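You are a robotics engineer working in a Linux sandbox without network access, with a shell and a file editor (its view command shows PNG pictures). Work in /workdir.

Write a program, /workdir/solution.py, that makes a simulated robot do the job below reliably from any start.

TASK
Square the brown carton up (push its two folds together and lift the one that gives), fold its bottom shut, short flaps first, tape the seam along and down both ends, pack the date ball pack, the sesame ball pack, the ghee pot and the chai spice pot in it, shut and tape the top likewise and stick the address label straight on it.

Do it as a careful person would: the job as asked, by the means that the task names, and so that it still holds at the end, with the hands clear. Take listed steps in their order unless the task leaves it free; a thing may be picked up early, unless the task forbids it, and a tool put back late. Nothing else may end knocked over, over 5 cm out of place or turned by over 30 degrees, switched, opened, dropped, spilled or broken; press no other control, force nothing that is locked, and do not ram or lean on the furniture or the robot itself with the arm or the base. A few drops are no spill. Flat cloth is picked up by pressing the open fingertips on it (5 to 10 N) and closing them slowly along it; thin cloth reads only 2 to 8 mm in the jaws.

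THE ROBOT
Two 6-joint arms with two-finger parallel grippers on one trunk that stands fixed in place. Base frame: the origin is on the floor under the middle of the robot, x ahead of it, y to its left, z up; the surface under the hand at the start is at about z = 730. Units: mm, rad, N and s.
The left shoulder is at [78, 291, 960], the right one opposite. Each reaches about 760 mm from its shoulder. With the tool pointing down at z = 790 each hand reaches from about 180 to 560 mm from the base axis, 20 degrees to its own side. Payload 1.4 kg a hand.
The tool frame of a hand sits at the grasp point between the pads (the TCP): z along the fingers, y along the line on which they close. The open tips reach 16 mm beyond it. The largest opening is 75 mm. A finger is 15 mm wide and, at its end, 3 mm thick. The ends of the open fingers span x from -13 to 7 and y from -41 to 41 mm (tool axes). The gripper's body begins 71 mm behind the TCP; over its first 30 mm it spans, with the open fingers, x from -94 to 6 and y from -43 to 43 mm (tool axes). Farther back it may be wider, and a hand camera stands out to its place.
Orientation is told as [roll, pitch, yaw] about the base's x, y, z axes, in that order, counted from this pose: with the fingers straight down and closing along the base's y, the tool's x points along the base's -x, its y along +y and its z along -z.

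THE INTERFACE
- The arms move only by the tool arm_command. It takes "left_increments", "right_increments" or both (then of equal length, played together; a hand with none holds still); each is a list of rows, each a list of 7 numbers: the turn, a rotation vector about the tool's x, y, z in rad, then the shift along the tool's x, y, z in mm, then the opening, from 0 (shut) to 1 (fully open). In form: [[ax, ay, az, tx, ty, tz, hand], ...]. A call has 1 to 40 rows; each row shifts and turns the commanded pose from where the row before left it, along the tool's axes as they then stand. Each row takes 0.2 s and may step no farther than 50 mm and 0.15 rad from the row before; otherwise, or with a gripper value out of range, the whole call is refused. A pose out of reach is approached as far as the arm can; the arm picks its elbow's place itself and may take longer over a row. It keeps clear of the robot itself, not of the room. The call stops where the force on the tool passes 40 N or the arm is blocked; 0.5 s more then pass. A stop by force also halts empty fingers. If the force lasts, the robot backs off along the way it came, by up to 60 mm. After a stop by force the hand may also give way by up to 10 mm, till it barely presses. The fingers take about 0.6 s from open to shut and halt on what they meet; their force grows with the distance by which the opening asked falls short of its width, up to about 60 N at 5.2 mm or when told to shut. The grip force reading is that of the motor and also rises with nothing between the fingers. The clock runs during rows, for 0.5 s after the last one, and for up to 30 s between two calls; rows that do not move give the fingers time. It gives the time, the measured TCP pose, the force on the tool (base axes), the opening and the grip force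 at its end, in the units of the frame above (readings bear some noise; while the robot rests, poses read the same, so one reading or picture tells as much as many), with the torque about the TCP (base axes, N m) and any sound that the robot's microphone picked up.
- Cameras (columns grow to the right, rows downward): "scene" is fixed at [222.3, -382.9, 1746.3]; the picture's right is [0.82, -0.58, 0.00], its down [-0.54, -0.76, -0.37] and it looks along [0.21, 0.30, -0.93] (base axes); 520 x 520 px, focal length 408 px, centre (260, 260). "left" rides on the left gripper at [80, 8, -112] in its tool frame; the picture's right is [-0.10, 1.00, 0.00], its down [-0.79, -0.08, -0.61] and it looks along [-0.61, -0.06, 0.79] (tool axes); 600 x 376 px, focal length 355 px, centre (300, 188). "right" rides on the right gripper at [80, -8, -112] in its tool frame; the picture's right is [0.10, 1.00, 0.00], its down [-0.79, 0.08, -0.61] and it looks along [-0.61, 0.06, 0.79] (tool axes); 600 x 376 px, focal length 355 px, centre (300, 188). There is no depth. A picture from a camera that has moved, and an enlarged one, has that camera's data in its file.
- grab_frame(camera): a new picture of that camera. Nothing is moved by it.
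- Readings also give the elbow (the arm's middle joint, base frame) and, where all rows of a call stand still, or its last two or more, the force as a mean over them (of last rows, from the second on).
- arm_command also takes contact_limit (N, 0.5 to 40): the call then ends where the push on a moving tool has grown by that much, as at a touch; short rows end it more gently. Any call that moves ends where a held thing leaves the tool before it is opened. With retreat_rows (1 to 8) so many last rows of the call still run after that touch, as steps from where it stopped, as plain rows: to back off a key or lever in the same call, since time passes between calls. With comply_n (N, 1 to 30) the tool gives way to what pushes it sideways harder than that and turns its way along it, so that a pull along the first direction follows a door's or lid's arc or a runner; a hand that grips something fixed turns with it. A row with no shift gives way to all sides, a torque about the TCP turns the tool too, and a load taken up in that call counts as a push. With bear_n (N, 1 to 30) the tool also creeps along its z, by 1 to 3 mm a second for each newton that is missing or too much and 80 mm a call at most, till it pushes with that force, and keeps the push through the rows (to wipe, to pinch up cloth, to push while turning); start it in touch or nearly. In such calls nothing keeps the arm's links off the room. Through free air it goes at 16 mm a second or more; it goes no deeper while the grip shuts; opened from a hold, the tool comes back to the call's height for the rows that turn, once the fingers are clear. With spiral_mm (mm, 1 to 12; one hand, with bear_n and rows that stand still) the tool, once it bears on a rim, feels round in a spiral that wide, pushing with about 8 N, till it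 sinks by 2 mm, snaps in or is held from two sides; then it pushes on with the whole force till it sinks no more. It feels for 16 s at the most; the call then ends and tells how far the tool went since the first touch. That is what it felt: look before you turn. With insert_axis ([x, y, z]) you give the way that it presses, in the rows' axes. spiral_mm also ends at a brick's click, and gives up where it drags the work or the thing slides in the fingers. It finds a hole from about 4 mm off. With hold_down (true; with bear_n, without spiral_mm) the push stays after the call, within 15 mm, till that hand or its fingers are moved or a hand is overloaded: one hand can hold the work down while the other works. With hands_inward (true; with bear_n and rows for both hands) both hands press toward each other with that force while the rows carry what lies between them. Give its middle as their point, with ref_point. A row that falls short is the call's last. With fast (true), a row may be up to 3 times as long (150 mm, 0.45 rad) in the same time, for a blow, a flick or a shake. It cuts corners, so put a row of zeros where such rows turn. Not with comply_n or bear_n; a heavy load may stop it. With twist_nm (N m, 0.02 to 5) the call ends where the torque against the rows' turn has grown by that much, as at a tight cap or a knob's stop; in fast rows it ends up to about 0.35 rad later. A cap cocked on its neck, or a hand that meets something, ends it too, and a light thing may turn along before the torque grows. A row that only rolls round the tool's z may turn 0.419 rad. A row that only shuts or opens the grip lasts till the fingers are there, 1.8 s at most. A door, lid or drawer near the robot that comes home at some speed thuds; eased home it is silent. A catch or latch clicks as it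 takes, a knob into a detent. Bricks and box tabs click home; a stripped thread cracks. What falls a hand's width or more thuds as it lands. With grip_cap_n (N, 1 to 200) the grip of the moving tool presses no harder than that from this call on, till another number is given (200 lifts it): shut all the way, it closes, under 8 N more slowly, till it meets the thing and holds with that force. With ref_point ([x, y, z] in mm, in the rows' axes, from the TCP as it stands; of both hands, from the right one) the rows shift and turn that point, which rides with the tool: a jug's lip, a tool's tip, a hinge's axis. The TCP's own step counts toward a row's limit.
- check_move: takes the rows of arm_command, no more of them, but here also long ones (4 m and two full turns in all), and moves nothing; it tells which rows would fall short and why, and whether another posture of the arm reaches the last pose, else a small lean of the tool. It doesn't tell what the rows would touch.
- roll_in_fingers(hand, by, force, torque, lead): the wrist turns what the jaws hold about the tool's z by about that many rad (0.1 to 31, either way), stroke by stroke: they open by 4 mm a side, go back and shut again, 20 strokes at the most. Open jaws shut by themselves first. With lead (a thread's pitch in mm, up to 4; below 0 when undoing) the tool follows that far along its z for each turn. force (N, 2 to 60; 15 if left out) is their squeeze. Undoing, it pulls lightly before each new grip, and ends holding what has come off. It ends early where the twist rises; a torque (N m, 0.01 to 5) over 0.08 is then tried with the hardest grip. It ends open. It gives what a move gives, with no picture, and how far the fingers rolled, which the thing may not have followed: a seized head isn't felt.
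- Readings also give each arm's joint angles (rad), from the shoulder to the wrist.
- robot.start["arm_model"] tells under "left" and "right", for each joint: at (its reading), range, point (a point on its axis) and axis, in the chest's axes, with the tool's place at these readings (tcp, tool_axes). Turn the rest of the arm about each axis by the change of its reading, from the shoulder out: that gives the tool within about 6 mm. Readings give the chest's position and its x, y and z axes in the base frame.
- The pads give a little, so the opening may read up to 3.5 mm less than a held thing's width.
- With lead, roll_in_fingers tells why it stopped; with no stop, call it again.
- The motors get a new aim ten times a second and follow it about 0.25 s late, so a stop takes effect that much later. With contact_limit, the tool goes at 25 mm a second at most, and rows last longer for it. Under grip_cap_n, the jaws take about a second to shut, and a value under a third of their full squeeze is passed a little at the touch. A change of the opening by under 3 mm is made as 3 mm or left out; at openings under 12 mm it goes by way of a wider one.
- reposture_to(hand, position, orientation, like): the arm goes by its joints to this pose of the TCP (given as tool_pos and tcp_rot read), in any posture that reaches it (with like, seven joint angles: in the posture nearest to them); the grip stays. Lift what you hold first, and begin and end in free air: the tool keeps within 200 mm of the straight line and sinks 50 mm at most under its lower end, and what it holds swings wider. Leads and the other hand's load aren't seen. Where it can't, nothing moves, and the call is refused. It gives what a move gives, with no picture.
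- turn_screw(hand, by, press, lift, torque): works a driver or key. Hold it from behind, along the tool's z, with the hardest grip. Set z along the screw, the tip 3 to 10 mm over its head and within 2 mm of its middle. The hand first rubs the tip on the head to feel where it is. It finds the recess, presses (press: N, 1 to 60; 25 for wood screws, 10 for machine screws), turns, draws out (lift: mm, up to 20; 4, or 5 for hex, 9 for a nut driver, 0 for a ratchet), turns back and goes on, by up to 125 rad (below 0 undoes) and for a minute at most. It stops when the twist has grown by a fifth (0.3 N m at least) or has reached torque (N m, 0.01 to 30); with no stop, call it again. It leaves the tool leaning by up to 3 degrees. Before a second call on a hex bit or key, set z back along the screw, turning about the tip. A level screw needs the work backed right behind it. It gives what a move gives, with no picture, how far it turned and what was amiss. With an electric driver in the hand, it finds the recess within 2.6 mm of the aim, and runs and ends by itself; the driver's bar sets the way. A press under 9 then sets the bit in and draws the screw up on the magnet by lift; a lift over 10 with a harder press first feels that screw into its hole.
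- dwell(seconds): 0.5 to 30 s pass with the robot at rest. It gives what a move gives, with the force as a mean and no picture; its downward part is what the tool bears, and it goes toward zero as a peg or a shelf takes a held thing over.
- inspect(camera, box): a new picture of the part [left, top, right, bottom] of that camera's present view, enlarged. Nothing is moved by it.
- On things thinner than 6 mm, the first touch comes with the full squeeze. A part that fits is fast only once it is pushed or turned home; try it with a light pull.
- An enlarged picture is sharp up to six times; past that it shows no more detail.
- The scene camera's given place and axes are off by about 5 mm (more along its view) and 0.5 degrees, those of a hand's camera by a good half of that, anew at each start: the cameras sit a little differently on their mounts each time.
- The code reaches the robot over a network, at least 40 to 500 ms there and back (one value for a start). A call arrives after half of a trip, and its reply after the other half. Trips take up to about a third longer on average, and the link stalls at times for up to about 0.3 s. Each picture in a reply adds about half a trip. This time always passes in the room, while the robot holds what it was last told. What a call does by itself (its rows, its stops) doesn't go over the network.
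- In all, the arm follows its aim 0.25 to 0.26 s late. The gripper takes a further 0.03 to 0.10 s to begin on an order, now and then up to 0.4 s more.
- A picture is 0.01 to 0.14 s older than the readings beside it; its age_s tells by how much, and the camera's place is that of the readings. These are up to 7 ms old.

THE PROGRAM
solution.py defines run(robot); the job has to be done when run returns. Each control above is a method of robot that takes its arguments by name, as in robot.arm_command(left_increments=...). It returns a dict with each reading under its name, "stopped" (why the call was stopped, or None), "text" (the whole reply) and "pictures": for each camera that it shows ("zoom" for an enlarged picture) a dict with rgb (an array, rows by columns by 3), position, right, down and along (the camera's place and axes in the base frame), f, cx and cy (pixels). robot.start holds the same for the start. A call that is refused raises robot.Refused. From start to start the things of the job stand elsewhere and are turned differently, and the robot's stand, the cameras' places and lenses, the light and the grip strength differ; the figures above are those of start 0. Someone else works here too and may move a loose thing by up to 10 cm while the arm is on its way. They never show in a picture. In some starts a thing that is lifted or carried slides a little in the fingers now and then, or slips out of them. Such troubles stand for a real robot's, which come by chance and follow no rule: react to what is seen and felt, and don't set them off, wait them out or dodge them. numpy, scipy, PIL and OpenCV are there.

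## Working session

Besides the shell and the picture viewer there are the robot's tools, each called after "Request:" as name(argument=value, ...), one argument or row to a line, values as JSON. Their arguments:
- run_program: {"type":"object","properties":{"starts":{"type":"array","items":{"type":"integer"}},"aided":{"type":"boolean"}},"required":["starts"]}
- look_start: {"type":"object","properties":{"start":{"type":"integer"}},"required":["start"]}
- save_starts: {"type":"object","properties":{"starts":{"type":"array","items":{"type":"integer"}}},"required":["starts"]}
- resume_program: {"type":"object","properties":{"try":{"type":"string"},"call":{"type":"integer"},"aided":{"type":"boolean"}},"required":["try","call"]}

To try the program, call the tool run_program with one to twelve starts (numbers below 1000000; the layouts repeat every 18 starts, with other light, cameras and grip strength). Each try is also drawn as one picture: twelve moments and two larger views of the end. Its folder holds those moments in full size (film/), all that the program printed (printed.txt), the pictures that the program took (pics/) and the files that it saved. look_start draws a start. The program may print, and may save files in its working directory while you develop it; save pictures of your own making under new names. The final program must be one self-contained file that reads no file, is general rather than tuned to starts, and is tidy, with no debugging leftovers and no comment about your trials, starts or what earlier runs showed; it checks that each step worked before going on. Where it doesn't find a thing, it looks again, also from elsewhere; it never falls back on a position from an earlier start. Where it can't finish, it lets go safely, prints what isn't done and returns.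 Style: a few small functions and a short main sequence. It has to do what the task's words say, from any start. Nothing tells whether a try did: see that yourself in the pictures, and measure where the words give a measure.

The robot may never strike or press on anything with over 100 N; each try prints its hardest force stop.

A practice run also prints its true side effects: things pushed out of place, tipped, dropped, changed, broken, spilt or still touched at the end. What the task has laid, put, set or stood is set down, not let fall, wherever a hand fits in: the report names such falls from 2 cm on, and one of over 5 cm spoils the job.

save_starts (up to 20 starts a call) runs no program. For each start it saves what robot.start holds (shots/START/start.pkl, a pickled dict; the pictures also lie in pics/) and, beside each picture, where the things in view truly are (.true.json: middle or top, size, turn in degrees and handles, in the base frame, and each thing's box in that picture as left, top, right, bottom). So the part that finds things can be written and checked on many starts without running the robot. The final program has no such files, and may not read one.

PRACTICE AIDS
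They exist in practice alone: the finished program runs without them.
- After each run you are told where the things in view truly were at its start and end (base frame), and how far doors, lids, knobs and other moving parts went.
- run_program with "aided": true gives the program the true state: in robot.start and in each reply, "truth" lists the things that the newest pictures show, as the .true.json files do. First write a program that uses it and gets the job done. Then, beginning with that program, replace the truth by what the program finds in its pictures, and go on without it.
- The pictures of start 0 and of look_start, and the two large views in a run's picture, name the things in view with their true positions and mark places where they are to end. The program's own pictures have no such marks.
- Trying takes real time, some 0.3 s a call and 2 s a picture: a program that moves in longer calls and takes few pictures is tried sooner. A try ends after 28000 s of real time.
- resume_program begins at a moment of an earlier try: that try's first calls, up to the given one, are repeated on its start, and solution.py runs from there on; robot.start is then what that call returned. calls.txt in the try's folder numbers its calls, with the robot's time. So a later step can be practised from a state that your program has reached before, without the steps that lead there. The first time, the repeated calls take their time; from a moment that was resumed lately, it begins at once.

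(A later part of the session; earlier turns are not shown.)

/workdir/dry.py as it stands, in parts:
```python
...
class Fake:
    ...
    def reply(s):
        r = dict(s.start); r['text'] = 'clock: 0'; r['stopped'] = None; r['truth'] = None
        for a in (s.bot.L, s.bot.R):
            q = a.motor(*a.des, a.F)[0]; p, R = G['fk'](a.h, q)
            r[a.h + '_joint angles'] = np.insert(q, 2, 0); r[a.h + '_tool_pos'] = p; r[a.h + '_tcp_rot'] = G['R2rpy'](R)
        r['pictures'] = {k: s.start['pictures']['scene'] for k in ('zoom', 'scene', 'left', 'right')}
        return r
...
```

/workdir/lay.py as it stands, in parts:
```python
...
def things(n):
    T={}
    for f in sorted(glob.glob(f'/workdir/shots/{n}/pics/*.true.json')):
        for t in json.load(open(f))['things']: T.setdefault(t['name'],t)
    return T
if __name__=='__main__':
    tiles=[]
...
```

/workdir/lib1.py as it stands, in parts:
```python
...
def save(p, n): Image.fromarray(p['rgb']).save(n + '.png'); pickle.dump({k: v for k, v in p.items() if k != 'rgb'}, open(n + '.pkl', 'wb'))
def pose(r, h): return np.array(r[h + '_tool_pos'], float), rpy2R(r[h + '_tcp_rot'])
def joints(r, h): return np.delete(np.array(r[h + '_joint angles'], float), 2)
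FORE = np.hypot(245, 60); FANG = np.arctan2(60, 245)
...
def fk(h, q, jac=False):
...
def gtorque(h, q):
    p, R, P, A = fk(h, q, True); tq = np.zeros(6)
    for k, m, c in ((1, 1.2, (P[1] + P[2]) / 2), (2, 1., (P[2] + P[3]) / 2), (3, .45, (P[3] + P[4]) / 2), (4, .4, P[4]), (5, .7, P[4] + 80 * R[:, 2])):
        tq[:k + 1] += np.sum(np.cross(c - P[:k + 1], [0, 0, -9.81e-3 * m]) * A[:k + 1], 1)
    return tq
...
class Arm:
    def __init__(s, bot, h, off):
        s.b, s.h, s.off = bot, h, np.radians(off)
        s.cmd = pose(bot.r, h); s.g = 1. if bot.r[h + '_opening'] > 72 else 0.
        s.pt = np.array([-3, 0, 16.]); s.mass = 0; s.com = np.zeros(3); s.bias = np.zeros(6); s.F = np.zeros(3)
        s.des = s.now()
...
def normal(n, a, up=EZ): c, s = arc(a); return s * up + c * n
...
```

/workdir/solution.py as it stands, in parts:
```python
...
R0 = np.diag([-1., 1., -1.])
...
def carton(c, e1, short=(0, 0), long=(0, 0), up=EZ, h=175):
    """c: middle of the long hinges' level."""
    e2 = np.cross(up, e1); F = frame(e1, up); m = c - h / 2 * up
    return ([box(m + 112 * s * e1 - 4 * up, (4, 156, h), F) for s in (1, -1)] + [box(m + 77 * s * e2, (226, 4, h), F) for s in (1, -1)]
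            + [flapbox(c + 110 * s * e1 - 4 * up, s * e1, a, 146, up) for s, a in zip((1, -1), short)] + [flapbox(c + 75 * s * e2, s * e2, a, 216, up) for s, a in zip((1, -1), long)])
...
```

View /workdir/v/lay.png

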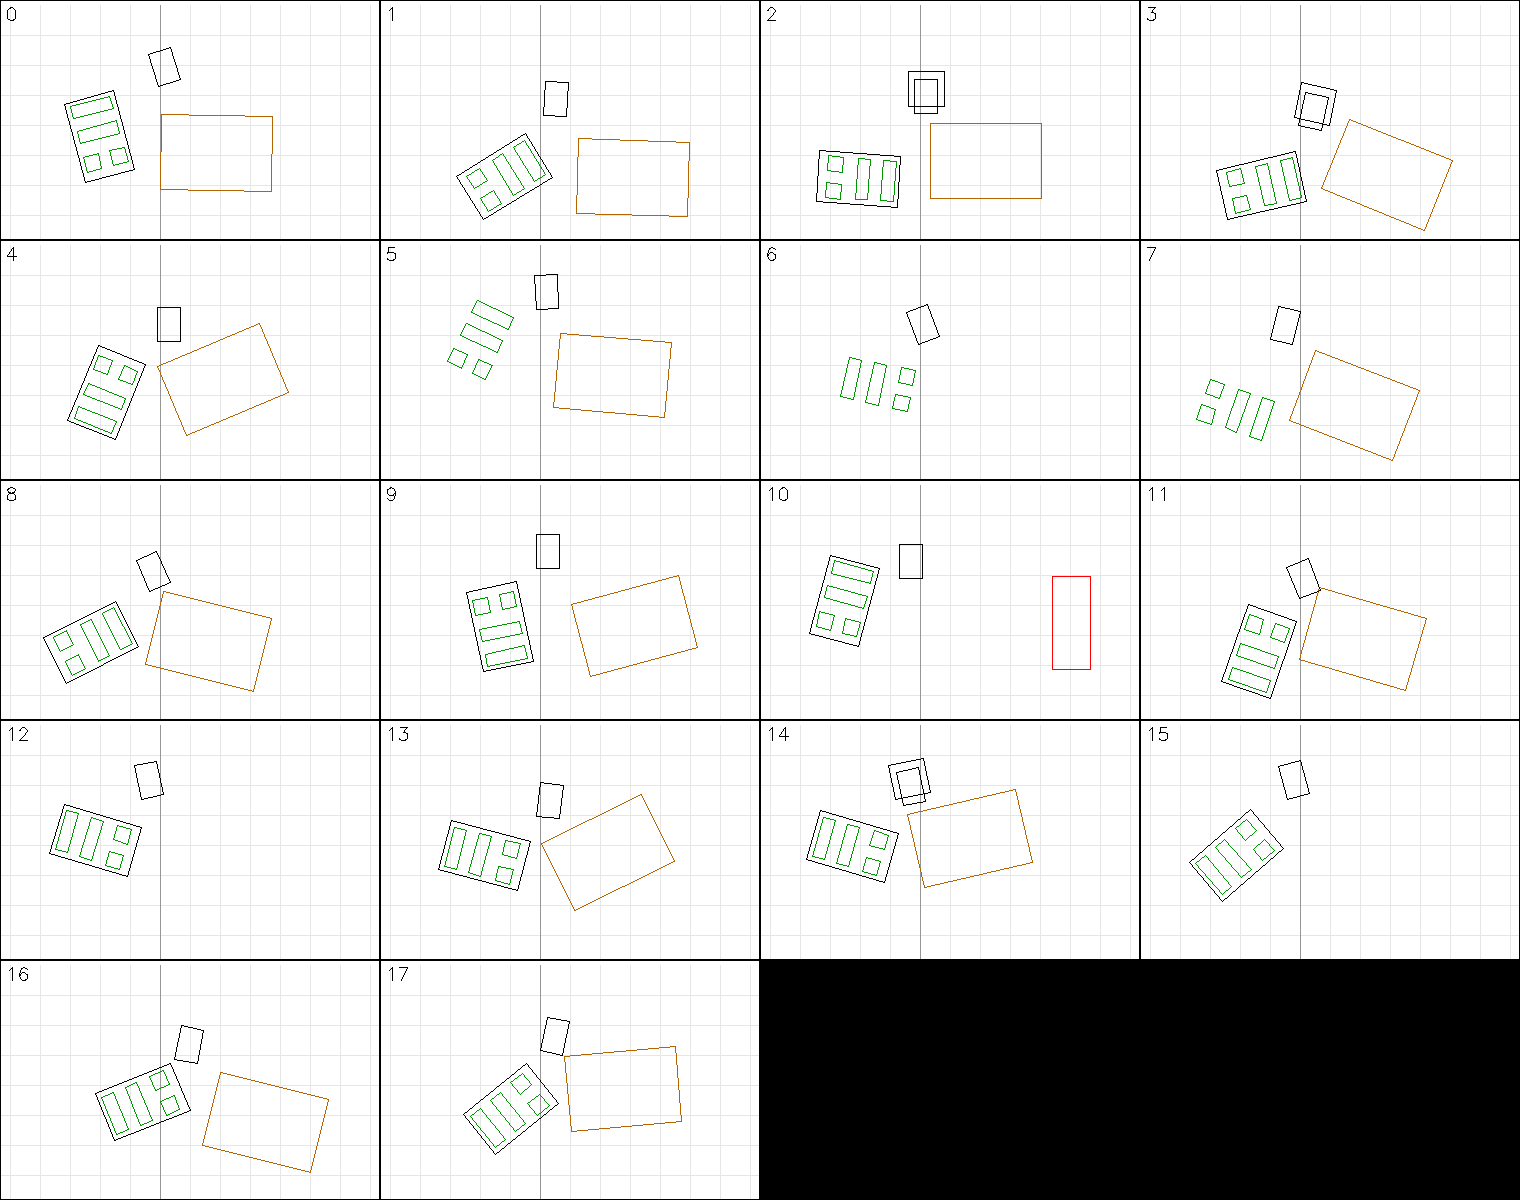

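View /workdir/v/a.png

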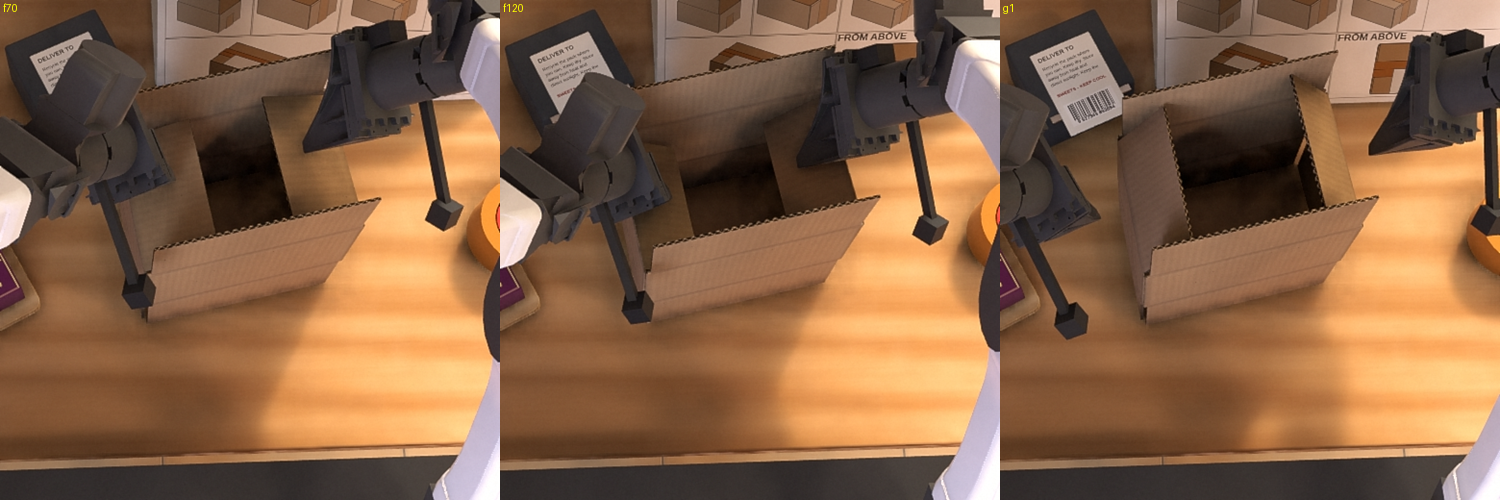

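```bash
mkdir -p /workdir/src && cd /workdir/src && cat > a_core.py <<'EOF'
"""Square up, tape, pack, seal and label a carton with two arms. Units: mm, N, degrees unless noted."""
import cv2
import numpy as np
from scipy.optimize import least_squares
from scipy.sparse.csgraph import dijkstra
from scipy.spatial.transform import Rotation


class Failed(Exception):
    """A step did not work out."""


# ---------------------------------------------------------------- geometry

EX, EY, EZ = np.eye(3)
DOWN = np.diag([-1., 1., -1.])
norm = np.linalg.norm


def dot(a, b):
    return (a * b).sum(-1)


def unit(v):
    return v / norm(v, axis=-1, keepdims=True)


def rot(vector):
    return Rotation.from_rotvec(vector).as_matrix()


def rotvec(R):
    return Rotation.from_matrix(R).as_rotvec()


def Rx(angle):
    return rot(np.radians(angle) * EX)


def Ry(angle):
    return rot(np.radians(angle) * EY)


def Rz(angle):
    return rot(np.radians(angle) * EZ)


def arc(angle, a, b):
    """The direction that lies `angle` from a toward b."""
    return np.cos(np.radians(angle)) * a + np.sin(np.radians(angle)) * b


def heading(v):
    return np.degrees(np.arctan2(v[1], v[0]))


def frame(x, z):
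    return np.column_stack([x, np.cross(z, x), z])


def box(centre, size, R=np.eye(3)):
    return np.array(centre, float), np.array(size, float) / 2, R


def gaps(balls, boxes, others=()):
    """Distance of each ball (x, y, z, radius) from the nearest box or other ball."""
    points = balls[..., :3].reshape(-1, 3).T.astype(np.float32)
    best = np.full(points.shape[1], 500, np.float32)
    for centre, half, R in boxes:
        out = abs(np.float32(R.T) @ points - np.float32(centre @ R)[:, None]) - np.float32(half)[:, None]
        best = np.minimum(best, np.sqrt((np.maximum(out, 0) ** 2).sum(0)) + np.minimum(out.max(0), 0))
    for ball in np.float32(others):
        best = np.minimum(best, np.sqrt(((points - ball[:3, None]) ** 2).sum(0)) - ball[3])
    return best.reshape(balls.shape[:-1]) - balls[..., 3]


# ---------------------------------------------------------------- arm model (joint angles in rad)

Q_LOW = np.array([-2.583, -1.535, .035, -1.535, .2, -2.059])
Q_HIGH = np.array([3.019, 2.059, 2.85, 1.535, 2.94, 2.059])
STIFFNESS = np.array([80, 80, 80, 10, 10, 10.])          # N m / rad of the joint servos
FRICTION = np.array([.4, .6, .6, .08, .05, .04])         # N m
FLEX = np.radians([.04, .04, .02, .4, .7, .7])           # per N m, unseen by the encoders
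BACKLASH = np.radians([0, 0, 0, .15, .15, 0])
TIP = np.array([-3, 0, 16.])


def shoulder(side):
    return np.array([60, 300 * side, 960.])


def chain(side, q):
    """Tool position and axes, and each joint's point and axis."""
    q0, q1, q2, q3, q4, q5 = np.degrees(np.moveaxis(q, -1, 0))[..., None]
    out = arc(-side * q0, EX, EY)
    across, up = np.cross(EZ, out), EZ + 0 * out
    fore, hand, swing = q1 + q2 - 90, q1 + q2 + q3 - 90, side * (q4 - 90)
    base = shoulder(side) + 0 * out
    elbow = base + 20 * out + 264 * arc(q1, up, out)
    wrist = elbow + 245 * arc(fore, out, -up) + 60 * arc(fore, up, out)
    ahead, above = arc(hand, out, -up), arc(hand, up, out)
    knuckle = wrist + 74 * ahead
    z = arc(swing, ahead, across)
    y = arc(-side * q5, arc(swing, across, -ahead), above)
    x = np.cross(y, z)
    return (knuckle + 166.3 * z + 44 * x, np.stack([x, y, z], -1),
            np.stack([base, base + 20 * out, elbow, wrist, knuckle, knuckle], -2),
            np.stack([-side * up, across, across, across, side * above, -side * z], -2))


def solve(side, p, R):
    """Joint angles for tool poses."""
    x, z = R[..., 0], R[..., 2]
    knuckle = p - 166.3 * z - 44 * x - shoulder(side)
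    out = unit(knuckle * [1, 1, 0])
    pitch = np.arctan2(-z[..., 2], dot(z, out))
    r, h = dot(knuckle, out) - 20 - 74 * np.cos(pitch), knuckle[..., 2] + 74 * np.sin(pitch)
    span = np.hypot(r, h)
    q1 = np.arctan2(r, h) - np.arccos(np.clip((264 ** 2 + span ** 2 - 245 ** 2 - 60 ** 2) / (528 * span), -1, 1))
    fore = np.arctan2(264 * np.cos(q1) - h, r - 264 * np.sin(q1)) + np.arctan2(60, 245)
    level = -arc(np.degrees(pitch)[..., None], EZ, out)
    return np.stack([-side * np.arctan2(out[..., 1], out[..., 0]), q1, fore - q1 + np.pi / 2, pitch - fore,
                     np.pi / 2 + side * np.arcsin(np.clip(dot(z, np.cross(EZ, out)), -1, 1)),
                     -side * np.arctan2(dot(np.cross(level, x), z), dot(level, x))], -1)


def torques(links, force, at):
    """Joint torques of a force that acts at a point of the tool."""
    p, R, points, axes = links
    return dot(np.cross((p + R @ at)[..., None, :] - points, np.asarray(force)[..., None, :]), axes) / 1000


def own_weight(links):
    _, R, points, axes = links
    middles = [*np.moveaxis(points[..., 1:, :] + points[..., [2, 3, 4, 5, 5], :], -2, 0) / 2]
    middles[4] = middles[4] + 80 * R[..., 2]
    return sum(dot(np.cross(c[..., None, :] - points, -9.81e-3 * mass * EZ), axes) * (np.arange(6) <= k + 1)
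               for k, (mass, c) in enumerate(zip((1.2, 1., .45, .4, .7), middles)))


def hand_balls(opening):
    """The gripper and its camera as balls in the tool frame."""
    finger = ((14, 2, -11), (6, 3, -19), (-4, 4, -28), (-16, 5, -39), (-30, 7, -52), (-46, 9, -72), (-60, 11, -94))
    return np.array([(x, s * (opening / 2 + r), z, r) for z, r, back in finger for s in (1, -1)
                     for x in np.linspace(5 - r, back + r, 2 - back // 36)]
                    + [(x, y, -85, 17) for x in (-80, -56, -32, -8) for y in (-29, 0, 29)]
                    + [(-44, 0, -120, 36), (-44, 0, -150, 36), (88, 0, -120, 22)]
                    + [(x, 0, -125, 9) for x in (5, 25, 45, 62)], float)


def link_balls(points):
    shares = ((1, .6), (2, 0), (2, .25), (2, .5), (2, .75), (3, 0), (3, .5), (4, 0))
    centres = np.stack([(1 - k) * points[..., i, :] + k * points[..., i + 1, :] for i, k in shares], -2)
    return np.concatenate([centres, np.full(centres.shape[:-1] + (1,), 44.)], -1)


class Arm:
    """One arm. `goal` is the true pose wanted of its working `point`, which is to push with `force`."""

    def __init__(self, hand, reply):
        self.hand, self.side = hand, 1 if hand == 'left' else -1
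        self.errors = np.zeros(11)                       # joint offsets (rad), base shift, base tilt (rad)
        self.point, self.grip = TIP, 1.
        self.mass, self.centre, self.held = 0, np.zeros(3), np.zeros((0, 4))
        self.read(reply)
        self.restart()

    def read(self, reply):
        self.q = np.delete(reply[self.hand + '_joint angles'], 2)
        self.reading = (np.array(reply[self.hand + '_tool_pos'], float),
                        Rotation.from_euler('xyz', reply[self.hand + '_tcp_rot']).as_matrix() @ DOWN)
        self.opening = reply[self.hand + '_opening']

    def restart(self):
        """Go on from where the arm stands, as the robot does after a stop."""
        self.command, self.force, self.trim = self.reading, np.zeros(3), np.zeros(6)
        self.goal = self.pose()

    def strain(self, links, force):
        return torques(links, -9.81 * self.mass * EZ, self.centre) - torques(links, force, self.point)

    def bend(self, q, force):
        links = chain(self.side, q)
        load = own_weight(links) + self.strain(links, force)
        return self.errors[:6] + FLEX * load + BACKLASH * np.tanh(load / .1)

    def tool(self, q=None):
        """The true tool pose at these joint readings."""
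        q = self.q if q is None else q
        p, R = chain(self.side, q + self.bend(q, self.force))[:2]
        tilt, base = rot([*self.errors[9:], 0]), shoulder(self.side)
        return (p - base) @ tilt.T + base + self.errors[6:9], tilt @ R

    def pose(self):
        p, R = self.tool()
        return p + R @ self.point, R

    def miss(self):
        return self.goal[0] - self.pose()[0]

    def use(self, point):
        """Work with another point of the tool."""
        p, R = self.goal
        self.goal, self.point = (p + R @ (np.array(point) - self.point), R), np.array(point, float)

    def motors(self, p, R, force):
        """Joint readings at a true pose of the working point, and the command that holds it there."""
        tilt, base = rot([*self.errors[9:], 0]), shoulder(self.side)
        q = solve(self.side, (p - R @ self.point - base - self.errors[6:9]) @ tilt + base, tilt.T @ R)
        seen = q - self.bend(q, force)
        return seen, seen - self.strain(chain(self.side, q), force) / STIFFNESS

    def aim(self, p, R, force):
        command = self.motors(p, R, force)[1] + self.trim
        return chain(self.side, np.clip(command, Q_LOW + .004, Q_HIGH - .004))[:2]

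    def felt(self):
        """The force that the working point exerts, from the servos' deflection."""
        links = chain(self.side, self.q)
        torque = STIFFNESS * (solve(self.side, *self.command) - self.q) + self.strain(links, np.zeros(3))
        levers = np.array([torques(links, e, self.point) for e in np.eye(3)]).T
        return np.linalg.lstsq(levers / FRICTION[:, None], torque / FRICTION, rcond=None)[0]

    def margin(self, p, R, force=np.zeros(3)):
        """How far (rad) poses are from the arm's limits."""
        both = np.stack(self.motors(p, R, force))
        knuckle = p - R @ (self.point + [44, 0, 166.3]) - shoulder(self.side)
        return np.minimum(np.minimum(both - Q_LOW, Q_HIGH - both).min((0, -1)), norm(knuckle[..., :2], axis=-1) / 200 - .6)

    def shape(self, grip=None):
        return np.vstack([hand_balls(75 * (self.grip if grip is None else grip)), self.held])

    def balls(self, p, R, grip=None):
        """The arm with its load, at poses of the working point."""
        shape, tcp = self.shape(grip), p - R @ self.point
        hand = tcp[..., None, :] + shape[:, :3] @ np.swapaxes(R, -1, -2)
        hand = np.concatenate([hand, np.broadcast_to(shape[:, 3:], hand.shape[:-1] + (1,))], -1)
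        return np.concatenate([hand, link_balls(chain(self.side, solve(self.side, tcp, R))[2])], -2)

    def slack(self, p, R, boxes, others=(), grip=None):
        """Clearance beyond a safety distance that shrinks to a touch at the working point."""
        reach = norm(self.shape(grip)[:, :3] - self.point, axis=1)
        wanted = np.append(np.clip(.2 * reach - 9, -9, 10), [15] * 8)
        balls = self.balls(p, R, grip)
        return np.minimum((gaps(balls, boxes) - wanted).min(-1), gaps(balls, (), others).min(-1) - 20)


# ---------------------------------------------------------------- planning

TURNS = np.array([Rz(way) @ Ry(-tilt) @ Rz(yaw - way) @ DOWN for tilt in range(0, 78, 7) for yaw in range(-180, 180, 15)
                  for way in np.linspace(0, 360, int(tilt * .55) + 1, endpoint=False)])


def risk(margin, slack):
    return 10 * np.maximum(.12 - margin, 0) / .12 + np.maximum(.3 - margin, 0) * 3 \
        + np.maximum(-slack, 0) + np.maximum(10 - slack, 0) / 10


def apart(A, B):
    """Angles (rad) between all rotations of two sets."""
    return np.arccos(np.clip((np.float32(A.reshape(-1, 9) @ B.reshape(-1, 9).T) - 1) / 2, -1, 1))


def orient(arm, ways, turns=TURNS, steady=3.):
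    """Give each waypoint (p, force, boxes, others, cost) the tool axes that keep clear and within reach."""
    total, layers = None, []
    for way in ways:
        force = way.get('force', np.zeros(3))
        margin = arm.margin(way['p'], turns, force)
        fit = np.argsort(-margin)[:max(20, (margin > .03).sum())]
        Rs = turns[fit]
        cost = risk(margin[fit], arm.slack(way['p'], Rs, way['boxes'], way.get('others', ()), way.get('grip')))
        cost = cost + norm(np.subtract(*arm.motors(way['p'], Rs, force)), axis=-1) * 3 + way.get('cost', lambda R: 0)(Rs)
        best = np.argsort(cost)[:900]
        Rs, cost, links = Rs[best], cost[best], None
        if layers:
            turn = apart(Rs, layers[-1][0])
            steps = total + steady * (turn + 4 * turn ** 2)
            links, cost = steps.argmin(1), cost + steps.min(1)
        total = cost
        layers.append((Rs, links))
    i = total.argmin()
    for way, (Rs, links) in zip(ways[::-1], layers[::-1]):
        way['R'], i = Rs[i], None if links is None else links[i]
    return total.min()


def route(arm, p, R, boxes, others):
    """Waypoints to a pose, straight in joint space between detours that keep clear of everything."""
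    poses = [arm.goal, (p, R)]
    for at, turn in poses[:2]:
        back, home = -turn[:, 2], unit((shoulder(arm.side) - at) * [1, 1, 0])
        poses += [(at + d * v, turn) for d in (40, 90, 160) for v in (EZ, back, EZ + home, back + EZ)]
    poses += [(shoulder(arm.side) + Rz(way) @ [r, 0, z], Rz(way) @ Ry(-tilt) @ Rz(roll) @ DOWN)
              for way in range(-60, 61, 20) for r, z, tilt in ((330, 0, 20), (420, 130, 55)) for roll in (-70, 0, 70)]
    at, turn = map(np.array, zip(*poses))
    nodes = solve(arm.side, at - turn @ arm.point, turn)[(arm.margin(at, turn) > .03) | (np.arange(len(at)) < 2)]
    length = norm((nodes[:, None] - nodes) * [500, 400, 300, 250, 200, 130], axis=-1)
    cost, legs = length + 40, {}
    for _ in range(250):
        before, path = dijkstra(cost, indices=0, return_predecessors=True)[1], [1]
        while path[0]:
            path.insert(0, before[path[0]])
        unknown = [leg for leg in zip(path, path[1:]) if leg not in legs]
        for i, j in unknown:
            tcp, turn = chain(arm.side, np.linspace(nodes[i], nodes[j], int(length[i, j] / 14) + 2)[1:])[:2]
            at = tcp + turn @ arm.point
            balls = arm.balls(at, turn)
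            gap = np.minimum(gaps(balls, boxes).min(-1), gaps(balls, (), others).min(-1) - 15)
            cost[i, j] += (np.maximum(28 - gap, 0) ** 2 / 6 + 300 * np.maximum(5 - gap, 0)
                           + 3000 * np.maximum(-arm.margin(at, turn), 0)).sum()
            legs[i, j] = [dict(p=a, R=b) for a, b in zip(at[::-3], turn[::-3])][::-1]
        if not unknown:
            break
    return [way for leg in zip(path, path[1:]) for way in legs[leg]]
EOF
cat > /tmp/t.py <<'EOF'
import sys,time,pickle; sys.path.insert(0,'/workdir'); sys.path.insert(0,'/workdir/src')
import numpy as np, lib1, a_core as c
rng=np.random.default_rng(0)
for s,h in ((1,'left'),(-1,'right')):
    q=np.array([.4,.3,1.5,1.2,1.3,.6])+rng.normal(0,.1,6)
    p,R,P,A=c.chain(s,q); p1,R1,P1,A1=lib1.fk(h,q,True)
    print(abs(p-p1).max(),abs(R-R1).max(),abs(P-P1).max(),abs(A-A1).max(),abs(c.solve(s,p,R)-q).max(),abs(c.own_weight((p,R,P,A))-lib1.gtorque(h,q)).max())
st=pickle.load(open('/workdir/shots/8/start.pkl','rb'))
a=c.Arm('left',st); b=c.Arm('right',st); print(a.pose()[0],a.reading[0],len(a.shape()),len(c.TURNS))
B=[c.box([500,0,630],[900,2000,200])]*20
w=[dict(p=np.array([480,-110,950.-10*i]),boxes=B,others=b.balls(*b.goal)) for i in range(5)]
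t=time.time(); print(c.orient(a,w),time.time()-t)
t=time.time(); print(len(c.route(a,w[0]['p'],w[0]['R'],B,b.balls(*b.goal))),time.time()-t)
EOF
python3 /tmp/t.py
```

```text
5.684341886080802e-14 3.5388358909926865e-16 5.684341886080802e-14 3.5388358909926865e-16 4.440892098500626e-16 8.881784197001252e-16
1.1368683772161603e-13 1.6306400674181987e-16 0.0 1.1102230246251565e-16 2.7755575615628914e-16 2.7755575615628914e-17
[387.9 213.4 927.9] [385.2 212.9 945.8] 71 6240
0.0 1.1251499652862549
10 0.010401725769042969
```

```bash
cd /workdir/src && cat > b_bot.py <<'EOF'


# ---------------------------------------------------------------- motion

TABLE = 730


class Bot:
    """Both arms, and the boxes that stand for what is around them."""

    def __init__(self, robot):
        self.robot = robot
        self.arms = self.left, self.right = Arm('left', robot.start), Arm('right', robot.start)
        self.things = {'table': [box((500, 0, TABLE - 100), (900, 2000, 200))],
                       'stand': [box((0, 0, 790), (320, 920, 200))],
                       'wall': [box((500, 640, 1000), (1500, 200, 1000))]}
        self.carton = None

    def boxes(self, *but):
        found = dict(self.things, carton=self.carton.boxes() if self.carton else [])
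        return [b for name, boxes in found.items() if name not in but for b in boxes]

    def other(self, arm):
        other = self.right if arm is self.left else self.left
        return other.balls(*other.goal)

    def move(self, plans, step=25):
        """Play waypoints (p, R, force, grip; what is left out stays) on one or both arms. False if stopped."""
        rows = {arm: [] for arm in plans}
        for ways in zip(*plans.values()):
            ends = [(way.get('p', arm.goal[0]), way.get('R', arm.goal[1]), way.get('force', arm.force) * np.ones(3))
                    for arm, way in zip(plans, ways)]
            count = max(row_count(arm, end, step) for arm, end in zip(plans, ends))
            for arm, way, end in zip(plans, ways, ends):
                arm.grip = way.get('grip', arm.grip)
                rows[arm] += make_rows(arm, end, count)
        for i in range(0, len(rows[arm]), 40):
            reply = self.robot.arm_command(**{arm.hand + '_increments': rows[arm][i:i + 40] for arm in plans})
            for arm in self.arms:
                arm.read(reply)
            if reply['stopped'] or 'out of reach' in reply['text']:
                for arm in plans:
                    arm.restart()
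                return False
        return True

    def go(self, arm, step=25, **way):
        return self.move({arm: [way]}, step)

    def settle(self, *arms, times=2):
        """Work off what the soft joints lag behind their goal."""
        for _ in range(times):
            for arm in arms:
                arm.trim = arm.trim + .7 * (arm.motors(*arm.goal, arm.force)[0] - arm.q)
            self.move({arm: [{}] for arm in arms})

    def follow(self, plans, step=8):
        """Go through waypoints one at a time, making up for the load met on the way."""
        for ways in zip(*plans.values()):
            if not self.move({arm: [way] for arm, way in zip(plans, ways)}, step):
                return False
            for arm in plans:
                arm.trim = arm.trim + .7 * (arm.motors(*arm.goal, arm.force)[0] - arm.q)
        return True

    def relax(self, *arms):
        for arm in arms:
            arm.trim = np.zeros(6)
        self.move({arm: [dict(force=0)] for arm in arms}, 12)

    def travel(self, arm, p, R, grip=None, but=()):
        """Go through free air, around everything known."""
        arm.trim, arm.force = np.zeros(6), np.zeros(3)
        arm.grip = arm.grip if grip is None else grip
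        for _ in range(2):
            if self.move({arm: route(arm, p, R, self.boxes(*but), self.other(arm))}, 40):
                return
        raise Failed(f'the {arm.hand} arm is held up')

    def park(self, *arms):
        for arm in arms:
            arm.use(TIP)
            turn = Rz(5 if arm.side > 0 else -50)
            self.travel(arm, shoulder(arm.side) + turn @ [260, 0, -10], turn @ DOWN)


def row_count(arm, end, step):
    p, R = arm.aim(*end)
    return int(max(norm(p - arm.command[0]) / step, norm(end[0] - arm.goal[0]) / step,
                   norm(rotvec(arm.command[1].T @ R)) / .12)) + 1


def make_rows(arm, end, count):
    """Increments that take the arm evenly from its goal and force to new ones."""
    (p0, R0), f0, (p1, R1, f1) = arm.goal, arm.force, end
    aim = arm.aim(p0, R0, f0)
    shift, turn, rows = arm.command[0] - aim[0], rotvec(arm.command[1] @ aim[1].T), []
    for k in np.arange(1, count + 1) / count:
        p, R = arm.aim(p0 + k * (p1 - p0), R0 @ rot(k * rotvec(R0.T @ R1)), f0 + k * (f1 - f0))
        p, R = p + (1 - k) * shift, rot((1 - k) * turn) @ R
        last, axes = arm.command
        parts = int(max(norm(p - last) / 48, norm(rotvec(axes.T @ R)) / .145)) + 1
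        part = rotvec(axes.T @ R) / parts
        rows += [[*part, *(axes @ rot(i * part)).T @ (p - last) / parts, arm.grip] for i in range(parts)]
        arm.command = p, R
    arm.goal, arm.force = (p1, R1), f1
    return np.array(rows).tolist()


# ---------------------------------------------------------------- the carton

WALLS = (112, 76.5)          # middle of the end walls and of the long walls
HINGES = (48, 52)            # height of the short and of the long flaps' creases
FLAP = 74
SHORT, LONG = 0, 1


class Carton:
    """A squared carton. Its axes run along it, across it and toward the end that is being shut."""

    def __init__(self, centre, axes):
        self.centre, self.axes = centre, axes
        self.angles = {(end, kind, side): 0. for end in (1, -1) for kind in (SHORT, LONG) for side in (1, -1)}

    def at(self, *local):
        return self.centre + self.axes @ np.array(local, float)

    def flap(self, kind, side, angle, end=1):
        """The middle of a flap's crease, the way the flap points, and its outward normal."""
        out, up = side * self.axes[:, kind], end * self.axes[:, 2]
        return self.centre + WALLS[kind] * out + HINGES[kind] * up, arc(angle, up, -out), arc(angle, out, up)

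    def boxes(self, angles=()):
        walls = [box(self.at(112 * s, 0, 0), (4, 156, 100), self.axes) for s in (1, -1)] \
            + [box(self.at(0, 76.5 * s, 0), (228, 4, 104), self.axes) for s in (1, -1)]
        for (end, kind, side), angle in {**self.angles, **dict(angles)}.items():
            crease, along, normal = self.flap(kind, side, angle, end)
            walls.append(box(crease + FLAP / 2 * along, (FLAP, (146, 218)[kind], 4), frame(along, normal)))
        return walls
EOF
cat > z_dev.py <<'EOF'


# ================================================================ development harness
import sys, types, pickle, time
from PIL import Image
np.set_printoptions(precision=1, suppress=True, linewidth=160)
r_ = np.radians
CAL8 = {'left': np.r_[r_([-.91, .42, -.03, 3.83, -1.68, 1.41]), 10.5, -.7, -.9, r_([.73, -.94])],
        'right': np.r_[r_([.38, .56, -.43, 3.77, -1.65, -.51]), 16.3, -9.5, -8.2, r_([.19, -.96])]}


class Proxy:
    def __init__(s, robot):
        s.robot, s.start, s.n, s.Refused, s.truth, s.last = robot, robot.start, 0, robot.Refused, robot.start.get('truth'), robot.start
        s.scene = robot.start.get('pictures', {}).get('scene')

    def __getattr__(s, name):
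        def call(**k):
            r = getattr(s.robot, name)(**k); s.n += 1
            if r.get('pictures'): s.truth = r.get('truth')
            if name == 'arm_command':
                s.last = r
                for l in r['text'].split('\n'):
                    if l and not l.startswith(('clock', 'left_', 'right_', 'chest', 'left joints', 'right joints', 'stops so far')): print('  !!', s.n, l[:200])
            return r
        return call


def register():
    m = types.ModuleType('sol'); m.__dict__.update(globals()); sys.modules['sol'] = m
    for v in list(globals().values()):
        if isinstance(v, type) and v.__module__ == Bot.__module__ and v is not Bot: v.__module__ = 'sol'
    Bot.__module__ = 'sol'


def keep(bot, tag=''):
    d = {k: v for k, v in bot.__dict__.items() if k != 'robot'}
    pickle.dump((d, bot.robot.n, bot.robot.scene), open(f'ck{bot.robot.n}.pkl', 'wb')); print('KEPT', bot.robot.n, tag, 'clock', bot.robot.last.get('clock'))


def restore(robot, f):
    register(); bot = Bot.__new__(Bot); d, n, sc = pickle.load(open('/workdir/runs/' + f, 'rb'))
    bot.__dict__.update(d); bot.robot = Proxy(robot); bot.robot.n, bot.robot.scene = n, sc
    return bot


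def show(bot, *arms, tag=''):
    for a in arms:
        p, R = a.pose(); print(bot.robot.n, tag, a.hand[0], p, 'e', p - a.goal[0], np.degrees(rotvec(R @ a.goal[1].T)), 'F', a.felt(), 'o', a.opening)


def told(R):
    z = R[:, 2]; return f'tilt {np.degrees(np.arccos(-z[2])):.0f} az {heading(z):.0f} yaw {np.degrees(Rotation.from_matrix(R @ DOWN).as_euler("xyz")[2]):.0f}'


def report(arm, ways):
    for w in ways:
        print('   ', arm.hand[0], w['p'], told(w['R']), f"m {arm.margin(w['p'], w['R'], w.get('force', np.zeros(3))):.2f} s {arm.slack(w['p'], w['R'], w['boxes'], w.get('others', ()), w.get('grip')):.0f}")


def save(p, n):
    Image.fromarray(p['rgb']).save(n + '.png'); pickle.dump({k: v for k, v in p.items() if k != 'rgb'}, open(n + '.pkl', 'wb'))


def dproject(pc, P):
    d = np.asarray(P, float) - pc['position']; w = d @ pc['along']
    return np.stack([pc['cx'] + pc['f'] * (d @ pc['right']) / w, pc['cy'] + pc['f'] * (d @ pc['down']) / w], -1)


def peek(bot, P=(420, -150, 850), name=None, size=520):
    pc = bot.robot.scene; u, v = dproject(pc, P); k = size / 2 * pc['f'] / ((np.array(P) - pc['position']) @ pc['along'])
    p = bot.robot.inspect(camera='scene', box=[int(max(0, u - k)), int(max(0, v - k)), int(min(520, u + k)), int(min(520, v + k))])['pictures']['zoom']
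    if name: save(p, name)
    o = []
    for t in bot.robot.truth or []:
        n = t['name']
        if n == 'brown carton': o.insert(0, f"C{[int(x) for x in t['centre']]} y{t['yaw']:.0f} t{t['tilt']}")
        elif 'now' in t and 'carton' in n: w = n.split()[2:]; o.append(w[0][0] + w[1][0].upper() + f"{t['now']:.0f}")
    print('  T', bot.robot.n, name or '', ' '.join(sorted(o)))


def true_things(bot, n):
    import json, glob
    T = {}
    for f in sorted(glob.glob(f'/workdir/shots/{n}/pics/*.true.json')):
        for t in json.load(open(f))['things']: T.setdefault(t['name'], t)
    for k, t in T.items():
        if 'carton' not in k and 'centre' in t and 'size' in t: bot.things[k] = [box(t['centre'], t['size'], Rz(t['yaw']))]
    t = T['address label']; G = Rz(t['yaw']); v = G[:, 1] * np.sign(G[0, 1])
    bot.things['feeder'] = [box(np.r_[t['centre'][:2], 767] + 26 * v, (120, 118, 75), G)]
    bot.things['leaflet'] = [box([615 + 76 + 5, -190, 730 + 131], (8, 420, 304), Ry(30))]
    return T
EOF
cd /workdir; awk '/^def run/,0' runs/035_start8/solution.py; tail -30 runs/035_start8/printed.txt; cat runs/035_start8/pics/*true* 2>/dev/null | head -c 300; ls runs/035_start8/pics; python3 -c "
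import pickle;x=pickle.load(open('runs/035_start8/st104.pkl','rb'));print(x[0],x[1],x[2])"
```

```text
def run(robot):
    b = Bot(robot, OFF8); b.restore('/workdir/runs/034_start8/st80.pkl'); l, r = b.L, b.R
    S = ((l, 1), (r, -1)); P0 = (l.des[0] + r.des[0]) / 2; RS = {a: a.des[1] for a, s in S}
    def at(P, f, d, w=114):
        e1 = Rz(80 + d) @ EX; return {a: [dict(p=P + w * s * e1, F=-f * s * e1, R=Rz(d) @ RS[a])] for a, s in S}
    P = np.array([425, -140, 910.])
    for k in (.33, .67, 1): b.play(at(P0 + k * (P - P0), 3.5, 22 * k), step=8)
    look(b); b.play(at(P - 18 * ez, 3, 22), step=3); b.show(l); b.show(r); look(b)
    b.play(at(P - 18 * ez, 0, 22, 116), step=3); b.play(at(P - 18 * ez, 0, 22, 140), step=6); look(b, name='g1'); b.keep()
    c = np.array([*(np.add(TR['brown carton left wall']['centre'], TR['brown carton right wall']['centre']) / 2)[:2], 905.]); e1 = Rz(TR['brown carton']['yaw'] + 180) @ EX; print(c)
    l.use([-3, 0, 16]); r.use([-3, 0, 16]); P = {a: lambda t, s=s: flap(c + 112 * s * e1 - 4 * ez, s * e1, t, 55, t=3) for a, s in S}
    RR = {a: choose(a, [(P[a](t), carton(c, e1, (t, t)) + [box(c - s * 125 * e1 + 100 * ez, (240, 500, 500), frame(e1, ez))]) for t in (35, 90, 150)], cost=near(a.des[1], .3)) for a, s in S}
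    b.play({a: [dict(p=a.des[0] + 100 * ez + 10 * s * e1), dict(p=P[a](0) + 10 * s * e1 + 10 * ez, R=RR[a])] for a, s in S}); b.settle(l, r)
    for A in ((20, 35, 50, 70), (90, 105, 120), (135,), (150,), (165,)):
        b.play({a: [dict(p=P[a](t), F=-np.interp(t, (35, 70), (0, 4)) * normal(s * e1, t)) for t in A] for a, s in S}, step=6); b.show(l); b.show(r); look(b, tag=A[-1], name=f'f{A[-1]}')
    b.play({a: [dict(p=P[a](t), F=0) for t in (150, 120, 90, 60)] for a in P}, step=8)
    b.play({a: [dict(p=a.des[0] - 80 * a.des[1][:, 2])] for a in P}); look(b, name='g2'); b.keep()
  T  C[362, -152, 888] y-77 t94 bB-0 bT-1 bW94 fB0 fT0 lB36 lT1 lW86 rB40 rT-0 rW86
85  l [401.4 -31.  894. ] e [ 0.1 -2.5  2. ] [-0.6 -0.2 -0.5] F [ 1.1 -3.1 -0.7] o 0.0
85  r [ 445.7 -248.4  893.4] e [-3.   3.1  1.4] [0.3 0.8 0.4] F [-0.1  2.5  0.1] o 0.0
  T  C[362, -151, 872] y-78 t93 bB-0 bT-1 bW94 fB0 fT0 lB36 lT1 lW86 rB40 rT-0 rW86
  T  C[362, -150, 856] y-78 t90 bB-0 bT-0 bW94 fB0 fT0 lB36 lT1 lW86 rB40 rT-0 rW86
KEPT 89
[ 438.  -138.5  905. ]
   choose l m 1.05 c 0.7 tilt 42 az -45 yaw 22
   choose r m 0.47 c 1.0 tilt 42 az 75 yaw 8
93  l [423.8 -77.1 923.1] e [-1.4  1.4  0.4] [ 0.3  0.6 -0.1] F [ 2.2 -3.2 -5.2] o 0.0
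93  r [ 451.6 -201.6  921.8] e [ 0.8 -3.1 -0.9] [-0.1  0.1 -0.2] F [ 0.3  2.  -4.3] o 0.0
  T 70 C[363, -151, 856] y-78 t90 bB-2 bT0 bW93 fB-2 fT0 lB73 lT1 lW87 rB74 rT-0 rW87
95  l [425.  -75.6 877.9] e [0.1 1.4 1.8] [ 0.6 -0.2  0.2] F [ 0.9 -0.2 -5.1] o 0.0
95  r [ 453.1 -203.8  880.2] e [ 2.  -3.8  4.1] [-0.5 -0.3 -0.4] F [ 1.5 -0.1 -5.2] o 0.0
  T 120 C[365, -151, 856] y-78 t90 bB-3 bT2 bW93 fB-2 fT-1 lB127 lT1 lW87 rB126 rT-0 rW87
97  l [426.  -77.8 879.2] e [ 2.8 -8.7 14.9] [-1.9 -1.3 -0.1] F [ 1.1  1.2 -5.9] o 0.0
97  r [ 454.3 -204.3  880.4] e [ 1.6  3.6 16.1] [ 0.7 -0.7 -0.2] F [ 2.5 -1.  -6.4] o 0.0
  T 135 C[366, -151, 856] y-78 t90 bB-2 bT2 bW93 fB-2 fT-2 lB124 lT1 lW87 rB125 rT-0 rW87
99  l [427.4 -78.3 880.9] e [  6.4 -19.9  26. ] [-4.3 -3.1 -0.5] F [-0.5  4.5 -4.8] o 0.0
99  r [ 456.  -204.2  882.2] e [ 1.  14.4 27.3] [ 4.1 -0.2 -0.2] F [ 3.2 -3.2 -8.3] o 0.0
  T 150 C[367, -150, 856] y-78 t90 bB-2 bT3 bW93 fB-2 fT-3 lB120 lT1 lW87 rB122 rT-0 rW87
101  l [426.4 -75.5 882.9] e [  8.1 -29.8  34.3] [-6.3 -4.1 -1.1] F [-1.7  7.8 -3.3] o 0.0
101  r [ 455.  -204.4  882.8] e [-2.7 26.9 34.1] [6.4 0.4 0.3] F [ 3.4 -6.4 -7.5] o 0.0
  T 165 C[367, -150, 856] y-78 t90 bB-2 bT3 bW93 fB-2 fT-3 lB118 lT1 lW87 rB119 rT-0 rW87
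  T  C[365, -152, 856] y-78 t90 bB-2 bT1 bW92 fB-1 fT-0 lB70 lT1 lW88 rB71 rT-0 rW88
KEPT 105
109_zoom.json
109_zoom.png
114_zoom.json
114_zoom.png
116_zoom.json
116_zoom.png
119_zoom.json
119_zoom.png
126_zoom.json
126_zoom.png
128_zoom.json
128_zoom.png
130_zoom.json
130_zoom.png
132_zoom.json
132_zoom.png
134_zoom.json
134_zoom.png
138_zoom.json
138_zoom.png
{'h': 'left', 'off': array([-0.00575959, -0.00645772,  0.00261799,  0.07243116, -0.0270526 ,
        0.02251475]), 'cmd': (array([ 390.75904983,  -40.27435511, 1016.24062415]), array([[-0.84049321, -0.03929304,  0.54039544],
       [-0.35797507,  0.78895525, -0.49940311],
       [-0.40672475, -0.61319302, -0.67717745]])), 'g': 0, 'pt': array([-3.,  0., 16.]), 'mass': 0, 'com': array([0., 0., 0.]), 'bias': array([ 0.00314896,  0.00368933,  0.00090948, -0.00396137,  0.00358288,
       -0.00157759]), 'F': array([0., 0., 0.]), 'des': (array([386.45340428, -36.21904107, 990.54966225]), array([[-0.87511381, -0.10152802,  0.47314679],
       [-0.34963106,  0.8086348 , -0.47314679],
       [-0.3345653 , -0.5794841 , -0.74314483]]))} {'h': 'right', 'off': array([-0.00767945, -0.00959931, -0.00174533,  0.0715585 , -0.0270526 ,
       -0.01134464]), 'cmd': (array([ 447.02685107, -267.60850197, 1000.64093189]), array([[-0.90753879, -0.35401642,  0.225933  ],
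       [-0.14452782,  0.76838938,  0.62344966],
       [-0.39431593,  0.53315114, -0.74850839]])), 'g': 0, 'pt': array([-3.,  0., 16.]), 'mass': 0, 'com': array([0., 0., 0.]), 'bias': array([-0.00055112, -0.00275783,  0.00319349, -0.00069048, -0.0016152 ,
       -0.00298707]), 'F': array([0., 0., 0.]), 'des': (array([ 437.84015301, -254.63565849,  990.54966225]), array([[-0.93268632, -0.31639156,  0.17318374],
       [-0.13476752,  0.75106229,  0.64633053],
       [-0.3345653 ,  0.5794841 , -0.74314483]]))} 104
```

```bash
cd /workdir/src && cat > d_job.py <<'EOF'


# ---------------------------------------------------------------- the job

def orient_pair(plans, turns=TURNS):
    """Orient two hands that work at the same time, each out of the other's way."""
    first, second = plans
    for way, mate in zip(plans[first], plans[second]):
        home = unit(unit((shoulder(second.side) - mate['p']) * [1, 1, 0]) + EZ)
        way['others'] = [(*(mate['p'] + d * home), d / 4 - 15) for d in (30, 70, 120, 180)]
    for arm, other in ((first, second), (second, first), (first, second)):
        cost = orient(arm, plans[arm], turns)
        for way, mate in zip(plans[other], plans[arm]):
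            way['others'] = arm.balls(mate['p'], mate['R'], mate.get('grip'))
    return cost


def flap_ways(bot, kind, side, angles, force, radius=55, shift=0):
    """A fingertip's way as it folds a flap while its mate is folded alike."""
    carton, ways = bot.carton, []
    for i, angle in enumerate([angles[0], *angles]):
        crease, along, normal = carton.flap(kind, side, angle)
        folded = {(1, kind, s): angle for s in (1, -1)}
        ways.append(dict(p=crease + radius * along + shift * carton.axes[:, 1 - kind] + (5 if i else 24) * normal,
                         force=-force * normal * min(i, 2) / 2, grip=0, boxes=bot.boxes('carton') + carton.boxes(folded)))
    return ways
EOF
cat > ../exp.py <<'EOF'
def adopt(robot, f, n):
    register(); bot = Bot(Proxy(robot)); x = pickle.load(open('/workdir/runs/' + f, 'rb')); bot.robot.n = n; bot.robot.scene = x[3]
    for a, d in zip(bot.arms, x):
        a.errors = CAL8[a.hand]; a.restart(); a.command = d['cmd']; a.grip = d['g']
    true_things(bot, 8); return bot

def run(robot):
    bot = adopt(robot, '035_start8/st104.pkl', 104); l, r = bot.arms
    c = bot.carton = Carton(np.array([440, -137.5, 856.]), Rz(102))
    c.angles.update({(1, SHORT, 1): 70, (1, SHORT, -1): 70})
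    peek(bot); print([(t['name'][13:], t.get('pivot'), t.get('axis')) for t in bot.robot.truth or [] if 'pivot' in t])
    A = (0, 8, 18, 30, 45, 60, 75, 88)
    plans = {l: flap_ways(bot, LONG, -1, A, 6), r: flap_ways(bot, LONG, 1, A, 6)}
    print(orient_pair(plans))
    for a in plans: report(a, plans[a])
    for a in (r, l): bot.travel(a, plans[a][0]['p'], plans[a][0]['R'], 0)
    bot.settle(l, r); show(bot, l, r); keep(bot)
    for i, t in enumerate(A):
        bot.follow({a: plans[a][i + 1:i + 2] for a in plans}); show(bot, l, r); peek(bot, name=f'a{t}')
    keep(bot)
EOF
cd ..; cat > mk.sh <<'EOF'
#!/bin/bash
cd /workdir; cat src/a_core.py src/b_bot.py $(ls src/c_*.py 2>/dev/null) src/d_job.py src/z_dev.py exp.py > solution.py
EOF
chmod +x mk.sh; cat > dry.py <<'EOF'
"""Dry run of solution.py against an ideal robot; no physics."""
import sys, pickle, numpy as np, os, time
os.makedirs('/tmp/dry', exist_ok=True); src = open('/workdir/solution.py').read(); os.chdir('/tmp/dry')
G = {'__name__': 'dry'}; exec(compile(src, '/workdir/solution.py', 'exec'), G)
N = int(sys.argv[1]) if len(sys.argv) > 1 else 8
class Fake:
    Refused = KeyError
    def __init__(s): s.start = pickle.load(open(f'/workdir/shots/{N}/start.pkl', 'rb')); s.bot = None; s.rows = 0
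    def reply(s, **k):
        r = dict(s.start); r['text'] = 'clock: 0'; r['stopped'] = None; r['truth'] = None
        s.rows += max([len(v) for n, v in k.items() if 'increments' in n] + [0]) + 3; r['clock'] = round(s.rows * .2)
        for a in s.bot.arms:
            q = a.motors(*a.goal, a.force)[0]; p, R = G['chain'](a.side, q)[:2]
            r[a.hand + '_joint angles'] = np.insert(q, 2, 0); r[a.hand + '_tool_pos'] = p; r[a.hand + '_tcp_rot'] = G['Rotation'].from_matrix(R @ G['DOWN']).as_euler('xyz')
            r[a.hand + '_opening'] = max(75 * a.grip, 22 if a.mass else 0)
        r['pictures'] = {k: s.start['pictures']['scene'] for k in ('zoom', 'scene', 'left', 'right')}
        return r
    def __getattr__(s, n): return s.reply
f = Fake()
G['Bot'].robot = property(lambda s: s.__dict__['robot'], lambda s, v: (s.__dict__.__setitem__('robot', v), setattr(f, 'bot', s))[0])
G['show'] = G['peek'] = G['save'] = lambda *a, **k: None
G['DRY'] = True
t = time.time(); G['run'](f); print('dry time', round(time.time() - t, 1), 'sim', f.rows * .2)
EOF
./mk.sh; python3 dry.py
```

```text
[]
7.433283739777157
    l [ 538.3 -116.6  963. ] tilt 56 az -93 yaw -114 m 0.20 s 13
    l [ 519.7 -120.6  963. ] tilt 56 az -93 yaw -114 m 0.52 s 1
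    l [ 512.2 -122.2  963.2] tilt 56 az -93 yaw -114 m 0.49 s 3
    l [ 502.9 -124.1  961.9] tilt 56 az -93 yaw -114 m 0.51 s 6
    l [ 492.2 -126.4  958.1] tilt 49 az -93 yaw -111 m 0.46 s 8
    l [ 480.2 -128.9  950.4] tilt 49 az -93 yaw -111 m 0.59 s 7
    l [ 470.7 -131.   939.8] tilt 49 az -93 yaw -111 m 0.70 s 6
    l [ 464.1 -132.4  927.1] tilt 49 az -93 yaw -111 m 0.72 s 6
    l [ 461.2 -133.   914.9] tilt 49 az -93 yaw -111 m 0.73 s 5
    r [ 341.7 -158.4  963. ] tilt 49 az 13 yaw 94 m 0.41 s 27
    r [ 360.3 -154.4  963. ] tilt 49 az 13 yaw 94 m 0.44 s 8
    r [ 367.8 -152.8  963.2] tilt 49 az 13 yaw 94 m 0.46 s 9
    r [ 377.1 -150.9  961.9] tilt 49 az 13 yaw 94 m 0.47 s 9
    r [ 387.8 -148.6  958.1] tilt 49 az 13 yaw 94 m 0.48 s 10
    r [ 399.8 -146.1  950.4] tilt 49 az 13 yaw 94 m 0.48 s 10
    r [ 409.3 -144.   939.8] tilt 49 az 13 yaw 94 m 0.47 s 9
    r [ 415.9 -142.6  927.1] tilt 49 az 13 yaw 94 m 0.44 s 8
    r [ 418.8 -142.   914.9] tilt 49 az 13 yaw 94 m 0.41 s 6
KEPT 108  clock 16
KEPT 116  clock 26
dry time 7.4 sim 26.200000000000003
```

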